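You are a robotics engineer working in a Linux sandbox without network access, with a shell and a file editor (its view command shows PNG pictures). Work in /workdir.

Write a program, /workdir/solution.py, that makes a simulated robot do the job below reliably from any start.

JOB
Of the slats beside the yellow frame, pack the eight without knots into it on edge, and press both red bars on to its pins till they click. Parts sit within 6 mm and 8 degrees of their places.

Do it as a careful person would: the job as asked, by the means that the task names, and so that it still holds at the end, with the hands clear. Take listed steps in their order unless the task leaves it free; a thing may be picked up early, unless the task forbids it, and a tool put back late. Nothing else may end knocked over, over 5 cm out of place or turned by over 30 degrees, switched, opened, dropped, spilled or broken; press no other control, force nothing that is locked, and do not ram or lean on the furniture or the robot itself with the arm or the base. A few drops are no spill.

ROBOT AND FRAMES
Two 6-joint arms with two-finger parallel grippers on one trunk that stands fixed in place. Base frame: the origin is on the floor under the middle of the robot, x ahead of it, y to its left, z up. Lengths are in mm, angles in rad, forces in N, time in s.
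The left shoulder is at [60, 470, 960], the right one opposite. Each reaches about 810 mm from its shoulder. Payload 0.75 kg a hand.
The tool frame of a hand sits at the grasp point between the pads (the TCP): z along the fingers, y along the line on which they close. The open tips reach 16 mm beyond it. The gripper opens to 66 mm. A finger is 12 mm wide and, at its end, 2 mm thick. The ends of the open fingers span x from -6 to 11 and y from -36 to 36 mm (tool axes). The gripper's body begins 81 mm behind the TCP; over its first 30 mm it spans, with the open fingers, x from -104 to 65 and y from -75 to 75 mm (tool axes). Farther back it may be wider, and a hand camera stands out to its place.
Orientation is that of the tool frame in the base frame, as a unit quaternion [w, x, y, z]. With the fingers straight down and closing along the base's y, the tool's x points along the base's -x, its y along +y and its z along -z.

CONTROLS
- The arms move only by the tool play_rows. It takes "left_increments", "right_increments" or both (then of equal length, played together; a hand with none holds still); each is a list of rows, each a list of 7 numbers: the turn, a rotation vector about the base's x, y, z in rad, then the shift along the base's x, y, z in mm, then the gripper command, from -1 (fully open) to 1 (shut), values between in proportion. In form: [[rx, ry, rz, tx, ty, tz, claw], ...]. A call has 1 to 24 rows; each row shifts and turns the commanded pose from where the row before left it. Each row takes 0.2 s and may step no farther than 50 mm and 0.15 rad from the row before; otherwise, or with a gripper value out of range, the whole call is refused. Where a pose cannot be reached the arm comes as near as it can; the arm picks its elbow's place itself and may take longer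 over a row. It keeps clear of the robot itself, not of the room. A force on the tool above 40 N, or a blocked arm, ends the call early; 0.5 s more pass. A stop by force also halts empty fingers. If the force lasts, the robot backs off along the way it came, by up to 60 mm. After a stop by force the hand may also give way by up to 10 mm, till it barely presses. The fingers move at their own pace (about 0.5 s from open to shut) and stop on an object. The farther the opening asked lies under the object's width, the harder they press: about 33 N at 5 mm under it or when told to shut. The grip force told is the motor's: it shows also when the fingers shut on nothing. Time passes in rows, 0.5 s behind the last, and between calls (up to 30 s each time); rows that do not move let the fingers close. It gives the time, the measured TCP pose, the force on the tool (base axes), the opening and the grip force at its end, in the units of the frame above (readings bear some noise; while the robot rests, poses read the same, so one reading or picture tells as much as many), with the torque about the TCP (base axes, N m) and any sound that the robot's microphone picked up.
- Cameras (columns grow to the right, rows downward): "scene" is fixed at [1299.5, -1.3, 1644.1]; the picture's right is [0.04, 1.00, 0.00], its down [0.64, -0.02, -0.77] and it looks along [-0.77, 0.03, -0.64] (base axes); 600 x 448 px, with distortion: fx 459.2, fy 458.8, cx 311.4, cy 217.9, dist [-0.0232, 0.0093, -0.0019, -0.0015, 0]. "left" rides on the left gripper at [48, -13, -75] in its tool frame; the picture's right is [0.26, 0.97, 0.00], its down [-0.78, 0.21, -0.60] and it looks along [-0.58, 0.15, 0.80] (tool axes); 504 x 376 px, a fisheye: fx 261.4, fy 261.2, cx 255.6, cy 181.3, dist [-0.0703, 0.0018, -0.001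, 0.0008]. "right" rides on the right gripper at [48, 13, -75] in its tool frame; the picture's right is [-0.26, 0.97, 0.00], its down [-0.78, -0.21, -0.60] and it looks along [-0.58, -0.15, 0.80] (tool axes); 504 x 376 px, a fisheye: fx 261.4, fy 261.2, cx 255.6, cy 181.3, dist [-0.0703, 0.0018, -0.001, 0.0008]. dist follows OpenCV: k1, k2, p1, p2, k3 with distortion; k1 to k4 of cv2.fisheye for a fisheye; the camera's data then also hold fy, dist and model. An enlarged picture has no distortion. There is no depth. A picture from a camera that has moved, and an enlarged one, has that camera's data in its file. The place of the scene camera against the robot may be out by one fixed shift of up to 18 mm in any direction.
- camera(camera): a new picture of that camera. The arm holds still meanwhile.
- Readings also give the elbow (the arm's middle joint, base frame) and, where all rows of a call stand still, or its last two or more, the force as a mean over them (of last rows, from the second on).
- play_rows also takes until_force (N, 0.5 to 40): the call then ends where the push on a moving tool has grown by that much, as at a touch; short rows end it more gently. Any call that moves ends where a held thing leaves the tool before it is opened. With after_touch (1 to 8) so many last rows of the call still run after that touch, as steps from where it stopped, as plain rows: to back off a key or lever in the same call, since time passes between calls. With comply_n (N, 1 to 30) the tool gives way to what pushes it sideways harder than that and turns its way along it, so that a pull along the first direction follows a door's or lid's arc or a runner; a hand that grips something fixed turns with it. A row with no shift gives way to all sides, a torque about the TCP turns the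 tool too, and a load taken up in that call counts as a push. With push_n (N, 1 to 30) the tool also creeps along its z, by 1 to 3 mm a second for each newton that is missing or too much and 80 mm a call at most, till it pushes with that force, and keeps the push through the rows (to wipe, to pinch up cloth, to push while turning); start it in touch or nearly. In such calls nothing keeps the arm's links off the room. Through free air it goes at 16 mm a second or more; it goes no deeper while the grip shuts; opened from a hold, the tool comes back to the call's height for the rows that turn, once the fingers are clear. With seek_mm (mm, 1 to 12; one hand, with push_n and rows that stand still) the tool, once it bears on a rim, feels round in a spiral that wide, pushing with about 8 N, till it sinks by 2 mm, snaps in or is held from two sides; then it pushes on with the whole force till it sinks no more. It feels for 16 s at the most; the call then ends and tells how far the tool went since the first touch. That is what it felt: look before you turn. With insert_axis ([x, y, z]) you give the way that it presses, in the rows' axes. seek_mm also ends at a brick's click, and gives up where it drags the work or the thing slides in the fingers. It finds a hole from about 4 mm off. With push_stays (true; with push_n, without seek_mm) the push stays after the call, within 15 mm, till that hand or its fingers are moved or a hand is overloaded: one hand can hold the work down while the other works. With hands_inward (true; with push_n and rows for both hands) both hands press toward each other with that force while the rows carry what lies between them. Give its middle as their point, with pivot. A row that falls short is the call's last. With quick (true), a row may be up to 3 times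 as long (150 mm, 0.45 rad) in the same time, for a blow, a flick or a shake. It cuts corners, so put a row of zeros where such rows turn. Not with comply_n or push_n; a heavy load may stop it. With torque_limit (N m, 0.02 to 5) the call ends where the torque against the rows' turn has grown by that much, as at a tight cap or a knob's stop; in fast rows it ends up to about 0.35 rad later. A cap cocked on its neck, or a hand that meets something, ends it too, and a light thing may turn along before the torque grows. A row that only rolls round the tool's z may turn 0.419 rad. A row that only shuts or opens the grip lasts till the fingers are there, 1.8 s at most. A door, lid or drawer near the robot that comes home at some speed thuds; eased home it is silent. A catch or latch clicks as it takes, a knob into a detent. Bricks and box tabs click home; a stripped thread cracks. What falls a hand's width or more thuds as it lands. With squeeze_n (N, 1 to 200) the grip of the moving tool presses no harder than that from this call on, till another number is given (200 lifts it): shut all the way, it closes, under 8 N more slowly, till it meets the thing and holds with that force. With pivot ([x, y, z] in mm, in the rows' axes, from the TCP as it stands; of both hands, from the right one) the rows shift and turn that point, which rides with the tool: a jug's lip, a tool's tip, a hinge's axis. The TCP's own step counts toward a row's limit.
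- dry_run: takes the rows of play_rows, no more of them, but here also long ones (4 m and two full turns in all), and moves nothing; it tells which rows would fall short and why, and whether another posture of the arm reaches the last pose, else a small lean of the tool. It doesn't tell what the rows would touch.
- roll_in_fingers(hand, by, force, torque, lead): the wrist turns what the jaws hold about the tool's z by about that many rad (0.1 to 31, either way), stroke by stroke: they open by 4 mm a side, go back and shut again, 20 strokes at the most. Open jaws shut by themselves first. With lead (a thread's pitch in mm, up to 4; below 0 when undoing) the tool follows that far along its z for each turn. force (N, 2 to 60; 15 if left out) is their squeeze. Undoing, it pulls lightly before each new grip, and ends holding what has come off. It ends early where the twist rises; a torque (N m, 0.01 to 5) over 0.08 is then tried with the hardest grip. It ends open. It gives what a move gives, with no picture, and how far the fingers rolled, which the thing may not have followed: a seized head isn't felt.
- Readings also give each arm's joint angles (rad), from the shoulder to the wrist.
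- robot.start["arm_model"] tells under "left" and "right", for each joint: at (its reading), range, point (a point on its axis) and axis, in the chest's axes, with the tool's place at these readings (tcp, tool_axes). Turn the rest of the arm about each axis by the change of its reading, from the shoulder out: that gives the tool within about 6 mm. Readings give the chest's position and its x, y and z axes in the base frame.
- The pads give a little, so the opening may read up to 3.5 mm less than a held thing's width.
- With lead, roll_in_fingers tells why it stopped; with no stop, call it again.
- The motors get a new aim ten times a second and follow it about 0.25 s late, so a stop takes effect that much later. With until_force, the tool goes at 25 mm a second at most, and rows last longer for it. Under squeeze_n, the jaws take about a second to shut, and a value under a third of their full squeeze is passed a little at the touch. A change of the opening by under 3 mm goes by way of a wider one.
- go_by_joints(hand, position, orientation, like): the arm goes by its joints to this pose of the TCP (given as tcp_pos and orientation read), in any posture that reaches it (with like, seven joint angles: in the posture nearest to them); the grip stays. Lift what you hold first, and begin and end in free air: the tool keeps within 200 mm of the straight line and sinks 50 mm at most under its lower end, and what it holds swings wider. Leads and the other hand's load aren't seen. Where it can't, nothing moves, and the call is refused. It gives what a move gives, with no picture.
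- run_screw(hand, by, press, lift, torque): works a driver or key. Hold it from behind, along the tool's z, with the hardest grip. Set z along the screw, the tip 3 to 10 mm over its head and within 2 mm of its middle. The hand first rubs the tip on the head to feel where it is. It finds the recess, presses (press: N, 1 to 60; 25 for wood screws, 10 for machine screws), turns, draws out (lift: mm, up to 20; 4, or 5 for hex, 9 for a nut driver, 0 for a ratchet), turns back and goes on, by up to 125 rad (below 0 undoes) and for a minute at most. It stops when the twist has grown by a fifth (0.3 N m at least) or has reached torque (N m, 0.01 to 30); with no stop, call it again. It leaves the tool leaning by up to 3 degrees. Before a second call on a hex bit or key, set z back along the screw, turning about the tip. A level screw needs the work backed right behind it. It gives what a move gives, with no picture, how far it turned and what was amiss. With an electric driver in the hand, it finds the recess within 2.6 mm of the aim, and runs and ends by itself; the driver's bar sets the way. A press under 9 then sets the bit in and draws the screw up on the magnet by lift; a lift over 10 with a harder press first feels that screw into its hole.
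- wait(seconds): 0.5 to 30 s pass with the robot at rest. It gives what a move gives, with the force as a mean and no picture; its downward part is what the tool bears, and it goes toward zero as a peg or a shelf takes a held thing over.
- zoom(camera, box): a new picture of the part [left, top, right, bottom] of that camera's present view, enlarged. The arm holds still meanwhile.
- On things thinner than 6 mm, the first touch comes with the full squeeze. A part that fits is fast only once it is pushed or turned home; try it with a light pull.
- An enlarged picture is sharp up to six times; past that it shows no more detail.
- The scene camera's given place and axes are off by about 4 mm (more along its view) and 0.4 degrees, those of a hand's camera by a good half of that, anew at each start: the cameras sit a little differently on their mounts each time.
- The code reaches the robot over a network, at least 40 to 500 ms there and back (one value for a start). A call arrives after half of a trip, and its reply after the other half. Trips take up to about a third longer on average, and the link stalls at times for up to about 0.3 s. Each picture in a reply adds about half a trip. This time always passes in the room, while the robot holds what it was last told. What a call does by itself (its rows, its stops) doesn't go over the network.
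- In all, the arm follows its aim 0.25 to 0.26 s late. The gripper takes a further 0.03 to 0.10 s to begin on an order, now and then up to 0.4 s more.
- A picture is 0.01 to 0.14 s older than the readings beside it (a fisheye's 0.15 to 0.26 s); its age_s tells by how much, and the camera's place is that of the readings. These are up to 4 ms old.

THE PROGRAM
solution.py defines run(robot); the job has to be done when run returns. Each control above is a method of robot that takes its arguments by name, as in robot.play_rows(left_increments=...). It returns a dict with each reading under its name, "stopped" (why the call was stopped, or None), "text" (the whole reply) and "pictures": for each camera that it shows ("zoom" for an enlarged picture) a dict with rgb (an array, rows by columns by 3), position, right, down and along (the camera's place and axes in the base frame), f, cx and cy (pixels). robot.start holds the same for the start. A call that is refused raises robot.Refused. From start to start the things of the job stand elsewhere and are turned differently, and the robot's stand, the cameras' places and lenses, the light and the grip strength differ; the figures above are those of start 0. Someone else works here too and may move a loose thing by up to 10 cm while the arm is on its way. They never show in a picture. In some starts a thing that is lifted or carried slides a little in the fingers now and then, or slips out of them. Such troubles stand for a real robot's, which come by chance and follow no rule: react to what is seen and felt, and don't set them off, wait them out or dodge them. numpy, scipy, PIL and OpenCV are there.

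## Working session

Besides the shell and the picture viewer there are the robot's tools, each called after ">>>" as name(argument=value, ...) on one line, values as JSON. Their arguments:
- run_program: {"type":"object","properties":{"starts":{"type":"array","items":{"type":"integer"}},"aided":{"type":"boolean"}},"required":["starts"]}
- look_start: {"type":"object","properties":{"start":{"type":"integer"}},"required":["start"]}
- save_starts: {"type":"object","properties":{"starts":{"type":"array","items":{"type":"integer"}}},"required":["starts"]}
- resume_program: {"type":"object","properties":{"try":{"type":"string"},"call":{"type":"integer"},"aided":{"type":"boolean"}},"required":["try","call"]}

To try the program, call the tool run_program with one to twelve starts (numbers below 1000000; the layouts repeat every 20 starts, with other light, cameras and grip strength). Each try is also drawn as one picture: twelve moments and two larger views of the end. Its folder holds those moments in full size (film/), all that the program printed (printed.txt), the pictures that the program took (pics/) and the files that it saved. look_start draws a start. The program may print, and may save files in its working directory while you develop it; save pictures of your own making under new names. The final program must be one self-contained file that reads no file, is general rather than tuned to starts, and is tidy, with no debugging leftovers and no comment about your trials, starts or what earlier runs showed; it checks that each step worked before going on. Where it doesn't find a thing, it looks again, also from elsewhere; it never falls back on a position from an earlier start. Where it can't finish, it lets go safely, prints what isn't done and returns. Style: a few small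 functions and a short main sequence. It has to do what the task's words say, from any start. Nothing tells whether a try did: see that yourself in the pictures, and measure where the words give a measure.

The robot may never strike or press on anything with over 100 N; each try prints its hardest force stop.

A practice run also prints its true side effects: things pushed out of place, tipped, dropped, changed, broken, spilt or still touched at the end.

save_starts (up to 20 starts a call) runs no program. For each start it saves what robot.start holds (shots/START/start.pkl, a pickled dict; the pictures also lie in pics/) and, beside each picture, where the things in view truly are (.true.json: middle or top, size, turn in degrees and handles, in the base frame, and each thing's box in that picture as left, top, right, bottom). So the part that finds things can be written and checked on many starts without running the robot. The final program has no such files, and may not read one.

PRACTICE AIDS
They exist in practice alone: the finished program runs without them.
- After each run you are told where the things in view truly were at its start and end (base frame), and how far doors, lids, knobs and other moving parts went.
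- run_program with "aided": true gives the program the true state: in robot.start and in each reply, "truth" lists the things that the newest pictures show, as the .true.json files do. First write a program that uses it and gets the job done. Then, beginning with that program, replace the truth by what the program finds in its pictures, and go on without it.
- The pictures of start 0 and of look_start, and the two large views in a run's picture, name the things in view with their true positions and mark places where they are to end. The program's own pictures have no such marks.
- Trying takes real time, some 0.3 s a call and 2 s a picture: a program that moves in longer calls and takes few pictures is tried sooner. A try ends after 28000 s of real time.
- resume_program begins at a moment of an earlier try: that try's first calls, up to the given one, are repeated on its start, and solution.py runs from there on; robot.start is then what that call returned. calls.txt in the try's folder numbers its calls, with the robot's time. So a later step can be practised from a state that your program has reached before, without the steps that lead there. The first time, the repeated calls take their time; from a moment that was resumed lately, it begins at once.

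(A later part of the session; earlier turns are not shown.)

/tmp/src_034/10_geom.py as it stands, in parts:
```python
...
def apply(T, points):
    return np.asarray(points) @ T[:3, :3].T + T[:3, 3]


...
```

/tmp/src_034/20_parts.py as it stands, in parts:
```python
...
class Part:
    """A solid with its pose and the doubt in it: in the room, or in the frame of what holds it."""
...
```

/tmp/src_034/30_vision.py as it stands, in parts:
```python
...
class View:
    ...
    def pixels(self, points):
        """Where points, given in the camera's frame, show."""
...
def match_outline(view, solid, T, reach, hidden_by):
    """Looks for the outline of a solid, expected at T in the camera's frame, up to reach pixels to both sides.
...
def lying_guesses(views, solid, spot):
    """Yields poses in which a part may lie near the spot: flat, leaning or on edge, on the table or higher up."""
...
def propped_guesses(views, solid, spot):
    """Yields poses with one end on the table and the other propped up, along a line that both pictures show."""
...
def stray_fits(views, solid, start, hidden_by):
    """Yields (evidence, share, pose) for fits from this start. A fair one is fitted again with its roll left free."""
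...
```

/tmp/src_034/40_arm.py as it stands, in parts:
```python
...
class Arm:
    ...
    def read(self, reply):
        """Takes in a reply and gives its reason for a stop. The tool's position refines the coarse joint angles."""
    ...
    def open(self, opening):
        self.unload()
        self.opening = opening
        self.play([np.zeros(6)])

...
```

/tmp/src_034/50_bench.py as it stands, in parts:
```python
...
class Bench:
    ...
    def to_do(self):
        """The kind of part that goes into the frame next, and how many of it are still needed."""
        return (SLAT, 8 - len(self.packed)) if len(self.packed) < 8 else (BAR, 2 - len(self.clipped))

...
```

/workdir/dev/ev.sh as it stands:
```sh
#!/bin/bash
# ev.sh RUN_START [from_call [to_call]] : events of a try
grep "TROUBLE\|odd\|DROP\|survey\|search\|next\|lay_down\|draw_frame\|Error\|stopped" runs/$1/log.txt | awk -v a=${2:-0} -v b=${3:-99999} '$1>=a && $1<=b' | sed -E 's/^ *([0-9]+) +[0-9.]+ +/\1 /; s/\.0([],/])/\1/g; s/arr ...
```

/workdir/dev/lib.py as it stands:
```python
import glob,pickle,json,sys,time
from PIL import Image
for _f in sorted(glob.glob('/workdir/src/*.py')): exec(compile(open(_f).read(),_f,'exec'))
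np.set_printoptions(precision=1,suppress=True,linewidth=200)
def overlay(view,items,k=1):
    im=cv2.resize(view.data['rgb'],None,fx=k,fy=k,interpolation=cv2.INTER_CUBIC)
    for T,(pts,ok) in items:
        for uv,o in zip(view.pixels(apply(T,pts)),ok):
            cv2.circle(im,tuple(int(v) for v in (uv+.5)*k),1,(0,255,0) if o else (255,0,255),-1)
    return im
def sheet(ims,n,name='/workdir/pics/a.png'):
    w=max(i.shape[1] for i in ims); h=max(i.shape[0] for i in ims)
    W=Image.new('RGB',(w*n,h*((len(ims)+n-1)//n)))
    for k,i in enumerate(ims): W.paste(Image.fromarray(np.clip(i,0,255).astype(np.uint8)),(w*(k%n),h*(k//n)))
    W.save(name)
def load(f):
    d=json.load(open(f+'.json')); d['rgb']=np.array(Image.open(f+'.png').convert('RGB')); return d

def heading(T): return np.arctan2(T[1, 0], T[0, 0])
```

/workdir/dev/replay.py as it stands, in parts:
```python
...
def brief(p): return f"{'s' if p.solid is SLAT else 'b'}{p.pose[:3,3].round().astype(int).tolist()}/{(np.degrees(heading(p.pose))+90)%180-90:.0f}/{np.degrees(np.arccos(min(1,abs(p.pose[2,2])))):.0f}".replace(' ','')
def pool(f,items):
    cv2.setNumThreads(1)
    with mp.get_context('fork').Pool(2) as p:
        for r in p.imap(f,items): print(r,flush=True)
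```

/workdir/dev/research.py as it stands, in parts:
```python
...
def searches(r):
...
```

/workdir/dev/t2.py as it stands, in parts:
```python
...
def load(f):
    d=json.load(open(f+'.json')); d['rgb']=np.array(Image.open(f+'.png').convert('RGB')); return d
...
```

```bash
cd /workdir; for s in 241 253 254 245; do echo "=== $s"; bash dev/ev.sh 034_start$s; done
```

```text
=== 241
38 survey [8, 2, 2] [461.6 83.2 809.2] 1.1
38 next slat [446.3 228.8 817. ] 5 0 
130 next slat [427.3 -43.2 817. ] -2 0 
199 next slat [438.8 320.2 816.9] 2 0 
285 next slat [ 419.4 -200.1 816.6] 6 0 
317 DROP slat 11 19 [453.3 19.5 933.8] ['stand']
319 TROUBLE pack a part slipped out of the left hand
320 odd cle[459, 85, 823]/-178/0 cle[461, 101, 838]/-7/0
s67:10 346 odd cle[459, 85, 823]/-178/0 cle[461, 101, 838]/-7/0
346 survey [5, 2, 2] [461.9 83. 809.3] 1.1
346 next slat [470.5 107.6 837.8] -7 4 
361 DROP slat 19 20 [ 476. -125.3 914.7] ['hand_over', 'stand']
363 TROUBLE hand_over a part slipped out of the left hand
364 odd cle[467, -28, 823]/133/0 cle[482, -111, 873]/-32/0
s-155:18 391 odd cle[467, -28, 823]/133/0 cle[482, -111, 873]/-32/0
391 survey [5, 2, 2] [459.3 -31.5 809.1] -43.2
391 next slat [ 484.3 -104.6 881.5] -32 1 
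407 == draw_frame_near 3 [-40. 140.] 11
408 TROUBLE pack the left arm does not reach ('r', ([ 406.4, -196.7, 924.4]))
409 odd cle[467, -28, 823]/133/0 cle[483, -251, 907]/-32/1
414 == lay_down 3 right
s-556:0 s-686:0 s-426:19 s-296:36 452 odd cle[467, -28, 823]/133/0 cle[436, -641, 7]/-175/0
452 survey [5, 2, 2] [458.9 -31.4 808.8] -43.2
452 next slat [ 378.3 -371.5 837.2] 5 7 
462 TROUBLE pick a part is not where it was expected
463 odd cle[467, -28, 823]/133/0 cle[436, -641, 7]/-175/0
s-419:18 s-549:5 s-289:43 495 odd cle[467, -28, 823]/133/0 cle[436, -641, 7]/-175/0
495 survey [5, 2, 2] [458.7 -31.4 808.6] -43.2
495 next slat [ 378.6 -371.5 837.3] 5 7 
509 TROUBLE pick a part is not where it was expected
510 odd cle[467, -28, 823]/133/0 cle[436, -641, 7]/-175/0
s-374:17 s-504:8 s-244:33 542 odd cle[467, -28, 823]/133/0 cle[436, -641, 7]/-175/0
542 survey [5, 2, 2] [458.6 -31.3 808.4] -43.2
542 next slat [ 378.4 -371. 838.2] 5 7 
556 TROUBLE pick the right hand shut to 0 mm, not 50
557 odd cle[467, -28, 823]/133/0 cle[436, -641, 7]/-175/0
s-329:35 580 odd cle[467, -28, 823]/133/0 cle[436, -641, 7]/-175/0
580 survey [4, 2, 2] [458.4 -31.3 808.3] -43.2
580 next slat [ 396.8 -273.9 823.6] 0 8 
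593 TROUBLE pick the right hand shut to 0 mm, not 50
594 odd cle[467, -28, 823]/133/0 cle[436, -641, 7]/-175/0
=== 253
38 survey [8, 2, 2] [550.5 -3.3 802.7] 1.4
38 next slat [ 504.5 -148.1 810.1] -8 0 
52 DROP slat 14 24 [511.8 -34.6 948.2] ['hand_over', 'stand']
54 TROUBLE hand_over a part slipped out of the right hand
55 odd cle[506, -13, 849]/23/88
s6:11 82 odd cle[506, -13, 849]/23/88
82 survey [8, 2, 2] [550.2 -3.2 802.5] 1.5
82 next slat [511.6 -16.4 850.8] 23 88 
116 == draw_frame_near 0 [ -40. -100.] -11
121 look015 draw_frame_near r 429/481 475/517 ends 93/102 cam [ 0.1 -0.2 -0.1 -0.7 0. 1.1] frame[ 0. 0. -0. 0.2 -0. 0.1]
134 look016 draw_frame_near r 470/535 435/542 ends 103/109 cam [-0. -0. -4.1 2.7 -5.5 0. ] frame[ 0. -0. 4. -7.1 10.9 0.7]
196 survey [7, 2, 2] [502.4 -92.1 802.7] -6.0
196 next slat [ 529.4 -319.1 810.4] -1 0 
203 TROUBLE pick a part is not where it was expected
224 survey [7, 2, 2] [502.6 -92.2 802.9] -6.0
224 next slat [ 496.7 -297.1 810.6] 0 0 
265 DROP slat 2 19 [523.4 55.8 927. ] ['hand_over', 'stand']
267 TROUBLE hand_over a part slipped out of the left hand
268 odd cle[498, 72, 837]/-63/93
s62:18 295 odd cle[498, 72, 837]/-63/93
295 survey [7, 2, 2] [502.6 -92.2 802.9] -6.0
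295 next slat [505.9 67.3 840.1] -63 87 
312 DROP slat 15 26 [516.1 63. 934.7] ['hand_over', 'stand']
314 TROUBLE hand_over a part slipped out of the left hand
315 odd cle[511, 81, 861]/-100/92
s103:6 s-27:0 s233:18 s-157:4 s363:30 s-287:12 365 odd cle[511, 81, 861]/-100/92
365 survey [6, 3, 2] [502.8 -92.3 803. ] -6.0
365 next slat [ 508.8 -390.5 828.2] -4 9 
382 DROP slat 16 33 [ 520.3 -206.8 916. ] ['hand_over', 'stand']
384 TROUBLE hand_over a part slipped out of the right hand
385 odd cle[511, 81, 861]/-100/92 cle[528, -294, 817]/24/172
s-177:10 411 odd cle[511, 81, 861]/-100/92 cle[528, -294, 817]/24/172
411 survey [5, 2, 2] [502.8 -92.3 803.2] -6.0
411 next slat [ 533.9 -298.1 816.8] 25 7 
466 TROUBLE pack a part is not where it was expected ('r', ([501.7, -66.3, 937.5]))
467 odd cle[500, -68, 823]/174/180 cle[508, 58, 847]/-98/90 cle[496, -60, 912]/173/90
472 == lay_down 1 right
s-308:19 496 odd cle[500, -68, 823]/174/180 cle[508, 58, 847]/-98/90 cle[508, -302, 825]/179/90
496 survey [5, 2, 2] [502.8 -92.3 803.1] -5.9
496 next slat [ 514.1 -307.1 825.4] -1 90 
517 TROUBLE pack a part is not where it was expected ('r', ([500.3, -65.3, 936. ]))
518 odd cle[500, -68, 823]/174/180 cle[508, 58, 847]/-98/90 cle[498, -61, 912]/174/90
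523 == lay_down 1 right
s-315:20 547 odd cle[500, -68, 823]/174/180 cle[508, 58, 847]/-98/90 cle[511, -356, 825]/180/90
547 survey [5, 2, 2] [502.8 -92.4 803. ] -5.9
547 next slat [ 516.6 -361.1 825.5] 0 89 
564 TROUBLE pack a part is not where it was expected ('r', ([503.1, -66.2, 939.8]))
565 odd cle[500, -68, 823]/174/180 cle[508, 58, 847]/-98/90 cle[499, -61, 913]/174/90
570 == lay_down 1 right
=== 254
38 survey [8, 2, 2] [555.4 94.7 805.5] -1.8
38 next slat [594.2 233.6 813. ] -8 0 
71 == draw_frame_near 0 [-40. 80.] 11
76 look012 draw_frame_near l 338/381 547/616 ends 83/84 cam [ 0.1 0.2 -0.2 -0.9 -0.6 -0.5] frame[-0. -0. 0. 0. 0.1 0.1]
88 look013 draw_frame_near l 336/362 683/775 ends 110/112 cam [ 0.1 -0.1 5. -1.4 4.6 0.1] frame[-0. -0. -5.1 -4.8 -8.3 0.4]
91 DROP slat 13 31 [535.1 -88.8 953.9] ['hand_over', 'stand']
93 TROUBLE hand_over a part slipped out of the right hand
94 odd cle[529, -91, 822]/-96/0
s-82:16 s-212:53 s48:2 s-342:40 s178:18 s-472:12 s308:24 150 odd cle[529, -91, 822]/-96/0
150 survey [8, 2, 2] [510.4 166.3 805.6] 4.5
150 next slat [513. 326.9 838.2] -2 16 
165 TROUBLE pick the left hand shut to 0 mm, not 50
166 odd cle[529, -91, 822]/-96/0
s330:38 s200:23 s460:46 s70:4 s590:26 s-60:21 s-190:42 s-320:46 s-450:18 s-580:0 234 odd cle[529, -91, 822]/-96/0
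234 survey [7, 2, 2] [510.6 166.4 805.9] 4.5
234 next slat [520.5 308.1 815.7] -5 0 
248 DROP slat 15 31 [522.9 163.4 949.6] ['hand_over', 'stand']
250 TROUBLE hand_over a part slipped out of the left hand
251 odd cle[529, -91, 822]/-96/0 cle[548, 171, 827]/-39/8
s164:3 278 odd cle[529, -91, 822]/-96/0 cle[548, 171, 827]/-39/8
278 survey [7, 2, 2] [510.6 166.4 806.1] 4.5
278 next slat [552.1 177.1 833. ] -39 9 
313 DROP slat 2 21 [526.5 -77.6 926.8] ['hand_over', 'stand']
315 TROUBLE hand_over a part slipped out of the right hand
316 odd cle[531, -90, 822]/-95/0 cle[571, -105, 832]/-128/18
s-115:16 343 odd cle[531, -90, 822]/-95/0 cle[571, -105, 832]/-128/18
343 survey [5, 2, 2] [510.8 166.4 806.3] 4.5
343 next slat [ 511.5 -289.1 823.3] -3 12 
s112:0 s-18:0 s242:0 s-148:19 s372:9 s-278:33 s502:35 445 odd cle[531, -90, 822]/-95/0 cle[572, -105, 832]/-128/18
445 survey [5, 2, 2] [510.8 166.5 806.3] 4.5
445 next slat [514.7 485. 837.5] 0 18 
459 TROUBLE pick the left hand shut to 0 mm, not 50
460 odd cle[531, -90, 822]/-95/0 cle[572, -105, 832]/-128/18
s485:37 484 odd cle[531, -90, 822]/-95/0 cle[572, -105, 832]/-128/18
484 survey [4, 2, 2] [510.8 166.5 806.3] 4.5
484 next slat [519.4 501.2 821.1] 3 3 
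506 TROUBLE hand_over a part is not where it was expected ('l', ([516.4, 38.1, 932.5]))
507 odd cle[513, -163, 822]/-77/0 cle[570, -190, 830]/-79/19 cle[568, -31, 866]/-55/45
512 == lay_down 1 left
514 REPLY play_rows ['stopped in row 19 (left hand): the held thing left the tool; the commanded pose ']
514 TROUBLE lay_down a part slipped out of the left hand
515 odd cle[513, -163, 822]/-77/0 cle[569, -190, 830]/-78/18 cle[513, 163, 816]/-88/7
s301:0 s171:13 544 odd cle[513, -163, 822]/-77/0 cle[569, -190, 830]/-78/18 cle[513, 163, 816]/-88/7
544 survey [4, 2, 2] [475.5 66.4 806.2] -26.2
544 next slat [515.8 168.2 819.4] -88 6 
551 TROUBLE pick a part is not where it was expected
552 odd cle[513, -163, 822]/-77/0 cle[569, -190, 830]/-78/18 cle[513, 232, 810]/-90/2
s124:2 s-6:6 s254:5 s-136:8 594 odd cle[513, -163, 822]/-77/0 cle[569, -190, 830]/-78/18 cle[513, 232, 810]/-90/2
594 survey [6, 1, 2] [475.5 66.4 806.1] -26.1
594 next slat [ 572.4 -185.9 835.6] -78 17 
594 TROUBLE pick the right arm does not reach
595 odd cle[513, -163, 822]/-77/0 cle[569, -190, 830]/-78/18 cle[513, 232, 810]/-90/2
s-186:3 620 odd cle[513, -163, 822]/-77/0 cle[569, -190, 830]/-78/18 cle[513, 232, 810]/-90/2
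620 survey [5, 1, 2] [475.4 66.4 806. ] -26.1
620 next slat [ 572.5 -185.7 836.1] 102 17 
620 TROUBLE pick the right arm does not reach
621 odd cle[513, -163, 822]/-77/0 cle[569, -190, 830]/-78/18 cle[513, 232, 810]/-90/2
s-141:9 646 odd cle[513, -163, 822]/-77/0 cle[569, -190, 830]/-78/18 cle[513, 232, 810]/-90/2
646 survey [5, 1, 2] [475.4 66.4 805.9] -26.2
646 next slat [ 572.4 -186. 835.6] -78 16 
646 TROUBLE pick the right arm does not reach
647 odd cle[513, -163, 822]/-77/0 cle[569, -190, 830]/-78/18 cle[513, 232, 810]/-90/2
=== 245
38 survey [8, 2, 2] [534.2 91.6 805.2] 3.1
38 next slat [518.4 240.6 812.6] -1 0 
75 == draw_frame_near 0 [-40. 100.] 6
80 look012 draw_frame_near l 321/367 498/541 ends 100/106 cam [-0.3 0.1 -0.3 -1.5 -0.9 2. ] frame[ 0. 0. 0. -0. 0. -0.]
92 look013 draw_frame_near l 337/357 502/525 ends 105/107 cam [ 0. -0.1 7.2 -4.7 5.5 0.1] frame[ 0. 0. -7.2 -4.9 -8.4 -0.2]
143 next slat [515. 322.6 812.5] 5 0 
178 DROP slat 24 27 [521.2 -28.3 933.6] ['hand_over', 'stand']
180 TROUBLE hand_over a part slipped out of the right hand
181 odd cle[489, -7, 820]/-142/8
s-24:13 207 odd cle[470, 8, 819]/-127/6
207 survey [7, 2, 2] [488.7 183.5 804.6] 1.6
207 next slat [474. 19.8 822.3] 52 6 
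236 DROP slat 11 14 [489.5 155.7 921.6] ['stand']
238 TROUBLE pack a part slipped out of the left hand
s159:10 265 survey [7, 2, 2] [488.7 183.5 804.5] 1.6
265 next slat [490.5 158. 847.6] 2 88 
276 next slat [509.1 -35.9 811.8] 0 0 
290 DROP slat 7 22 [507.9 -36.1 907.6] ['hand_over', 'stand']
292 TROUBLE hand_over a part slipped out of the right hand
313 survey [6, 2, 2] [488.6 183.5 804.5] 1.6
313 next slat [508.6 -29.7 811.8] -4 0 
383 next slat [494. 477.3 811.7] 3 0 
467 next slat [488.2 567.7 811.7] 5 0 
549 next slat [ 517.2 -212.6 812. ] -1 0 
612 next slat [ 522.6 -285. 812. ] -2 0 
628 DROP slat 13 19 [520.8 -69.4 923.3] ['hand_over', 'stand']
630 TROUBLE hand_over a part slipped out of the right hand
651 survey [2, 2, 2] [488.6 183.4 804.4] 1.6
651 next slat [517.2 -49.2 812.1] -10 0 
722 next slat [ 506.8 -364.4 812.2] 0 0 
783 next bar [475.5 662.3 812.5] -19 0 
802 DROP bar 32 33 [555.3 187.8 910. ] ['clip']
804 TROUBLE clip a part slipped out of the left hand
805 odd kee[552, 176, 888]/-89/0
s188:0 s58:0 s318:0 s-72:0 s448:0 s-202:0 s578:0 s-332:0 s-462:16 s-592:6 873 odd kee[552, 176, 888]/-89/0
873 survey [0, 2, 1] [488.3 183.4 804.3] 1.7
873 next bar [ 555. -498.2 812.4] 57 0 
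892 DROP bar 26 27 [520. -42. 910.3] ['hand_over', 'clip']
894 TROUBLE hand_over a part slipped out of the right hand
895 odd kee[552, 176, 888]/-89/0
s-42:12 s-172:4 s88:2 s-302:0 s218:0 s-432:0 s348:0 s-562:0 s478:0 s-692:0 s608:0 969 odd kee[552, 176, 888]/-89/0
969 survey [0, 2, 1] [488.2 183.5 804.1] 1.7
969 next bar [534.7 -47.7 811.6] -15 0 
s185:2 s55:0 s315:0 s-75:0 s445:0 s-205:0 s575:0 s-335:0 s-465:0 s-595:0 1091 odd kee[552, 172, 875]/-88/0 kee[554, 171, 891]/92/0
1091 survey [0, 2, 0] [488.2 183.5 804.1] 1.7
s185:2 s55:0 s315:0 s-75:0 s445:0 s-205:0 s575:0 s-335:0 s-465:0 s-595:0 1158 odd kee[552, 172, 875]/-88/0 kee[554, 171, 891]/92/0
1158 survey [0, 2, 0] [488.1 183.5 804. ] 1.7
s230:4 s100:2 s360:0 s-30:0 s490:0 s-160:0 s620:0 s-290:0 s-420:0 s-550:0 s-680:0 1232 odd kee[552, 172, 875]/-88/0 kee[554, 171, 891]/92/0
1232 survey [0, 2, 0] [488.1 183.5 803.9] 1.7
s141:0 s11:0 s271:4 s-119:0 s401:0 s-249:0 s531:0 s-379:0 s661:0 s-509:0 s-639:0 1305 odd kee[552, 172, 875]/-88/0 kee[554, 171, 891]/92/0
1305 survey [0, 2, 0] [488. 183.6 803.9] 1.7
s186:3 1330 odd kee[552, 172, 875]/-88/0 kee[554, 171, 891]/92/0
1330 survey [0, 2, 1] [488. 183.6 803.9] 1.7
1330 next bar [557. 184.3 894.2] -88 9 
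```

```bash
cd /workdir; cat dev/replay.py; ls runs/034_start241 | head -30; ls runs/034_start241/pics | head; for s in 240 241 243 244 245 247 250 251 253 254 256 259; do echo $s $(grep -c " search " runs/034_start$s/log.txt); done
```

```text
# rebuilds the surveys of a dev run offline: surveys(run) yields (call, bench, zooms, searches, odd)
exec(open('dev/lib.py').read())
import re,os,multiprocessing as mp
def restore(f):
    root,seen,scene=pickle.load(open(f,'rb')); objs={k:object.__new__(globals()[c]) for k,(c,_) in seen.items()}
    def dec(e): return objs[e[1]] if e[0]=='ref' else globals()[e[1]] if e[0]=='solid' else Solid(e[1],wood,SLAT.radius) if e[0]=='pack' else [dec(v) for v in e[1]] if e[0]=='list' else e[1]
    for k,(_,d) in seen.items(): vars(objs[k]).update({n:dec(v) for n,v in d.items()})
    b=dec(root); b.scene=View(scene); return b
def survey_calls(r): return [int(l.split()[0]) for l in open(f'runs/{r}/log.txt') if ' survey [' in l and os.path.exists(f'runs/{r}/state_{l.split()[0]}.pkl')]
def rebuild(r,c):
    d=f'runs/{r}'; log=open(d+'/log.txt').read().splitlines(); pics=sorted((int(os.path.basename(f).split('_')[0]),f[:-4]) for f in glob.glob(d+'/pics/*.png'))
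    pics=list(zip([int(l.split()[0]) for l in open(d+'/calls.txt') if l.split()[-1] in ('camera','zoom')],[f for n,f in pics if n],strict=True))
    b=restore(f'{d}/state_{c}.pkl'); states=sorted(int(f.split('_')[-1][:-4]) for f in glob.glob(d+'/state_*.pkl')); prev=[s for s in states if s<c]
    old=restore(f'{d}/state_{prev[-1]}.pkl') if prev else None
    b.loose,b.current=(old.loose,old.current) if old else ([],None)
    c0=max(n for n,f in pics if f.endswith('scene') and n<c); seq=[(n,f) for n,f in pics if c0<n<c][1:]
    if not prev: seq=seq[-6:]
    zs=[View(load(f)) for _,f in seq[:6]]; J=np.loadtxt(d+'/joints.txt'); S=[]
    ys=[float(l.split()[3]) for l in log if ' search ' in l and c0<int(l.split()[0])<c]
    for y,(_,z),(n,h) in zip(ys,seq[6::2],seq[7::2]):
        a=[a for a in b.arms if h.endswith(a.hand)][0]; a.q=J[(J[:,0]<n)&(J[:,1]==a.side)][-1,16:22]; v=View(load(h)); v.pose=a.camera(); S.append((y,[View(load(z)),v],a.place()))
    odd=[l.split('odd')[1] for l in log if l.split()[0]==str(c) and ' odd ' in l]
    return b,zs,S,odd
def brief(p): return f"{'s' if p.solid is SLAT else 'b'}{p.pose[:3,3].round().astype(int).tolist()}/{(np.degrees(heading(p.pose))+90)%180-90:.0f}/{np.degrees(np.arccos(min(1,abs(p.pose[2,2])))):.0f}".replace(' ','')
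def pool(f,items):
    cv2.setNumThreads(1)
    with mp.get_context('fork').Pool(2) as p:
        for r in p.imap(f,items): print(r,flush=True)
calls.txt
film
film.png
joints.txt
log.txt
look001.jpg
look002.jpg
look003.jpg
look004.jpg
look005.jpg
look006.jpg
look007.jpg
look008.jpg
look009.jpg
look010.jpg
look011.jpg
look012.jpg
look013.jpg
look014.jpg
look015.jpg
look016.jpg
look017.jpg
look018.jpg
look019.jpg
look020.jpg
look021.jpg
look022.jpg
look023.jpg
look024.jpg
look025.jpg
000_left.json
000_left.png
000_right.json
000_right.png
000_scene.json
000_scene.png
009_scene.json
009_scene.png
010_zoom.json
010_zoom.png
240 5
241 13
243 3
244 6
245 66
247 3
250 5
251 1
253 11
254 35
256 4
259 4
```

```bash
cd /workdir; cat dev/lib.py | head -40; cat > dev/cands.py <<'E'
# caches all stray fits of the searches of dev runs
exec(open('dev/research.py').read().split("if __name__")[0])
def one(r):
    out=[]
    for c,b,spot,views,hid,odd in searches(r):
        if r.endswith('245') and 1091<c<1306 or r.endswith('245') and 900<c<1091 and abs(spot[1]-185)>140: continue
        solid=b.to_do()[0]; rows=[]
        for kind,starts in (('lying',lying_guesses(views,solid,spot)),('propped',propped_guesses(views,solid,spot))):
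            for s in starts:
                for i,(ev,sh,T) in enumerate(stray_fits(views,solid,s,hid)):
                    if ev>0.45: rows.append((kind,i,s,ev,sh,T))
        out.append((c,rows))
    pickle.dump(out,open(f'/tmp/cands_{r}.pkl','wb')); return r
pool(one,sys.argv[1:])
E
nohup python dev/cands.py 034_start241 034_start254 034_start253 034_start245 034_start240 034_start244 034_start250 034_start256 034_start259 034_start243 034_start247 034_start251 031_start228 032_start228 > /tmp/cands.log 2>&1 &
sleep 200; cat /tmp/cands.log
```

```text
import glob,pickle,json,sys,time
from PIL import Image
for _f in sorted(glob.glob('/workdir/src/*.py')): exec(compile(open(_f).read(),_f,'exec'))
np.set_printoptions(precision=1,suppress=True,linewidth=200)
def overlay(view,items,k=1):
    im=cv2.resize(view.data['rgb'],None,fx=k,fy=k,interpolation=cv2.INTER_CUBIC)
    for T,(pts,ok) in items:
        for uv,o in zip(view.pixels(apply(T,pts)),ok):
            cv2.circle(im,tuple(int(v) for v in (uv+.5)*k),1,(0,255,0) if o else (255,0,255),-1)
    return im
def sheet(ims,n,name='/workdir/pics/a.png'):
    w=max(i.shape[1] for i in ims); h=max(i.shape[0] for i in ims)
    W=Image.new('RGB',(w*n,h*((len(ims)+n-1)//n)))
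    for k,i in enumerate(ims): W.paste(Image.fromarray(np.clip(i,0,255).astype(np.uint8)),(w*(k%n),h*(k//n)))
    W.save(name)
def load(f):
    d=json.load(open(f+'.json')); d['rgb']=np.array(Image.open(f+'.png').convert('RGB')); return d

def heading(T): return np.arctan2(T[1, 0], T[0, 0])
```

```bash
cd /workdir; cat /tmp/cands.log; cat > dev/show.py <<'E'
# show.py RUN CALL [n]: draws the best raised candidates of a search
exec(open('dev/research.py').read().split("if __name__")[0])
r=sys.argv[1]; C=dict(pickle.load(open(f'/tmp/cands_{r}.pkl','rb'))); ims=[]
for c,b,spot,views,hid,odd in searches(r):
    if str(c) not in sys.argv[2:]: continue
    solid=b.to_do()[0]; rows=[x for x in C[c] if x[3]>0.7+(x[5][2,3]-b.table)/1000]; print(c,odd,b.table)
    seen=[]
    for k,i,s,ev,sh,T in sorted(rows,key=lambda x:-x[4]):
        if any(norm(T[:3,3]-U[:3,3])<4 for U in seen): continue
        seen.append(T); print('  ',k,i,brief(Part(solid,s,0)),brief(Part(solid,T,0)),round(ev,2),round(sh,2))
    for v in views:
        items=[]
        for U in seen:
            if U[2,3]>b.table+14:
                T=inv(v.pose)@U; p,ac,e=match_outline(v,solid,T,2.5,[]); items.append((T,(p,np.abs(((e-v.pixels(apply(T,p)))*ac).sum(1))<1.3)))
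        ims.append(overlay(v,items[:2],2))
sheet(ims,2)
E
sleep 30; cat /tmp/cands.log; grep " search " runs/034_start241/log.txt
```

```text
034_start241
 345  721.4 search 67 10
 390  824.8 search -155 18
 437  949.0 search -556 0
 443  971.3 search -686 0
 447  985.2 search -426 19
 451 1010.6 search -296 36
 486 1092.4 search -419 18
 490 1121.2 search -549 5
 494 1138.1 search -289 43
 533 1221.5 search -374 17
 537 1249.6 search -504 8
 541 1268.4 search -244 33
 579 1357.5 search -329 35
```

```bash
cd /workdir; python dev/show.py 034_start241 447 451 579
```

```text
447 ['cle[467.0, -28.0, 823.0]/133.0/0 cle[436.0, -641.0, 7.0]/-175.0/0'] 808.8088833647357
   lying 1 s[406,-284,816]/-4/0 s[404,-285,816]/-4/2 0.95 0.99
   lying 2 s[384,-378,825]/4/23 s[384,-380,816]/5/0 0.84 0.97
   lying 0 s[384,-378,825]/4/23 s[385,-377,824]/5/22 0.83 0.83
   lying 1 s[384,-378,825]/4/23 s[383,-375,828]/5/16 0.83 0.82
   lying 1 s[376,-380,840]/4/23 s[380,-374,831]/5/16 0.8 0.81
451 ['cle[467.0, -28.0, 823.0]/133.0/0 cle[436.0, -641.0, 7.0]/-175.0/0'] 808.8088833647357
   lying 1 s[400,-286,816]/-3/0 s[401,-286,814]/-4/1 0.96 0.99
   lying 1 s[388,-152,816]/-14/0 s[386,-149,815]/-13/5 0.84 0.93
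   lying 0 s[386,-378,816]/4/0 s[382,-381,815]/5/0 0.9 0.92
   lying 1 s[386,-378,825]/4/23 s[382,-376,825]/3/6 0.83 0.9
   lying 2 s[406,-284,825]/-3/23 s[405,-285,817]/-3/3 0.77 0.9
   lying 1 s[386,-378,816]/4/0 s[384,-378,819]/4/9 0.9 0.88
   lying 1 s[394,-286,831]/-3/0 s[401,-281,823]/-3/12 0.79 0.84
   lying 1 s[372,-374,840]/4/23 s[378,-372,837]/5/7 0.8 0.83
   lying 0 s[406,-284,825]/-3/23 s[404,-283,822]/-3/24 0.81 0.81
   lying 0 s[380,-378,825]/4/23 s[382,-380,823]/3/21 0.83 0.77
   lying 0 s[372,-374,840]/4/23 s[379,-376,835]/5/23 0.8 0.77
   lying 0 s[394,-286,831]/-3/0 s[395,-283,821]/-3/3 0.79 0.74
   lying 0 s[388,-152,825]/-14/23 s[386,-149,819]/-13/24 0.79 0.69
579 ['cle[467.0, -28.0, 823.0]/133.0/0 cle[436.0, -641.0, 7.0]/-175.0/0'] 808.278657392189
   lying 1 s[384,-339,816]/8/0 s[380,-342,815]/7/0 0.95 0.99
   lying 2 s[400,-277,825]/0/23 s[403,-277,816]/0/1 0.83 0.96
   lying 1 s[384,-339,825]/8/23 s[381,-339,821]/7/5 0.87 0.96
   lying 1 s[372,-339,831]/8/0 s[378,-341,818]/7/3 0.79 0.88
   lying 1 s[400,-277,825]/0/23 s[401,-274,826]/0/14 0.82 0.85
   lying 1 s[378,-341,825]/8/23 s[379,-340,825]/7/21 0.79 0.81
   lying 1 s[392,-279,831]/0/0 s[397,-274,824]/0/8 0.77 0.81
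   lying 0 s[400,-277,825]/0/23 s[402,-276,822]/0/21 0.82 0.79
   lying 0 s[392,-279,831]/0/0 s[394,-276,820]/0/2 0.77 0.74
   lying 0 s[372,-339,831]/8/0 s[376,-339,828]/7/4 0.79 0.7
```

View /workdir/pics/a.png

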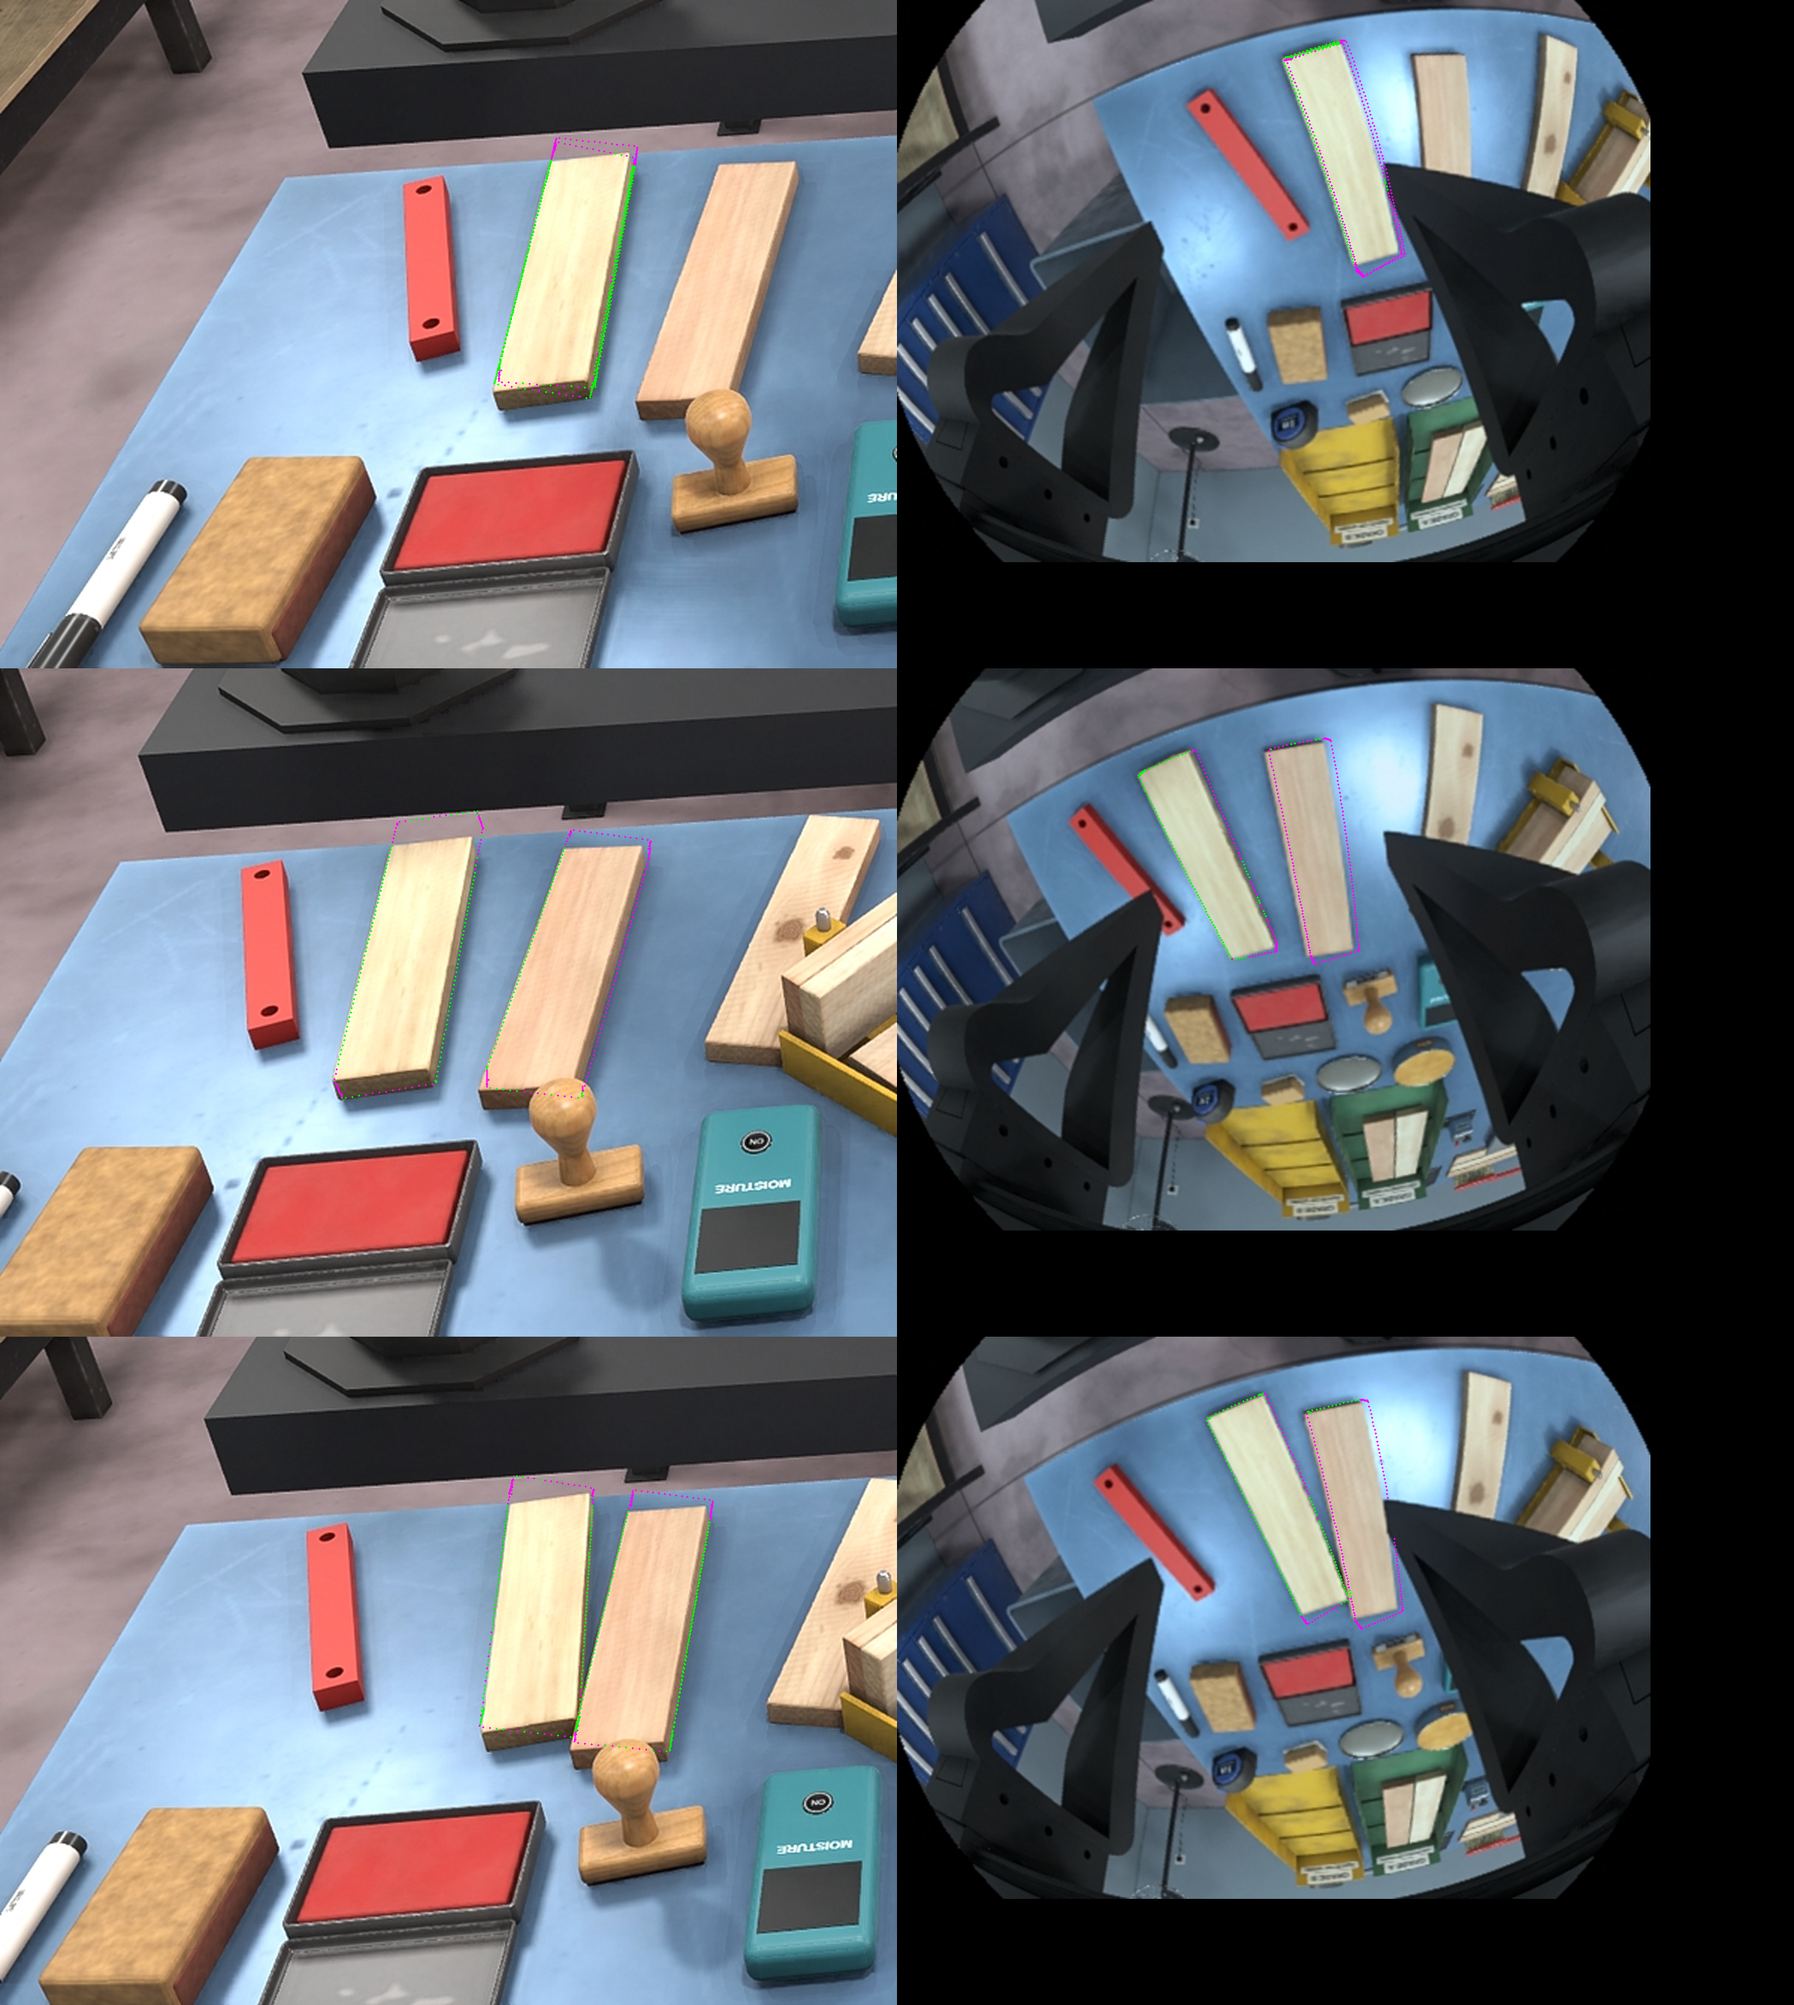

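```bash
cd /workdir; cat /tmp/cands.log; grep " search " runs/034_start254/log.txt | head -3; python dev/research.py 034_start254 $(grep " search " runs/034_start254/log.txt | head -1 | awk '{print $1}') | grep -E "^[0-9]|^   s\[[0-9,-]*\]/-?[78][0-9]/"; python - <<'E'
from PIL import Image
im=Image.open('/workdir/pics/a.png'); print(im.size); im.thumbnail((1400,900)); im.save('/workdir/pics/a.png')
E
```

```text
034_start241
 119  245.1 search -82 16
 125  288.2 search -212 53
 131  335.5 search 48 2
119 ['cle[529.0, -91.0, 822.0]/-96.0/0'] 175
   s[503,-106,831]/84/90 ['s[501,-105,833]/84/89', 's[506,-107,827]/84/90'] [0.15, 0.32]
   s[517,-110,831]/-87/90 ['s[524,-108,831]/-88/90', 's[518,-106,831]/-88/90'] [0.21, 0.14]
   s[523,-100,846]/84/90 ['s[528,-101,842]/84/85', 's[529,-101,841]/83/88'] [0.38, 0.43]
   s[501,-100,846]/78/90 ['s[501,-98,846]/77/90', 's[504,-100,834]/81/90'] [0.16, 0.14]
(1392, 848)
```

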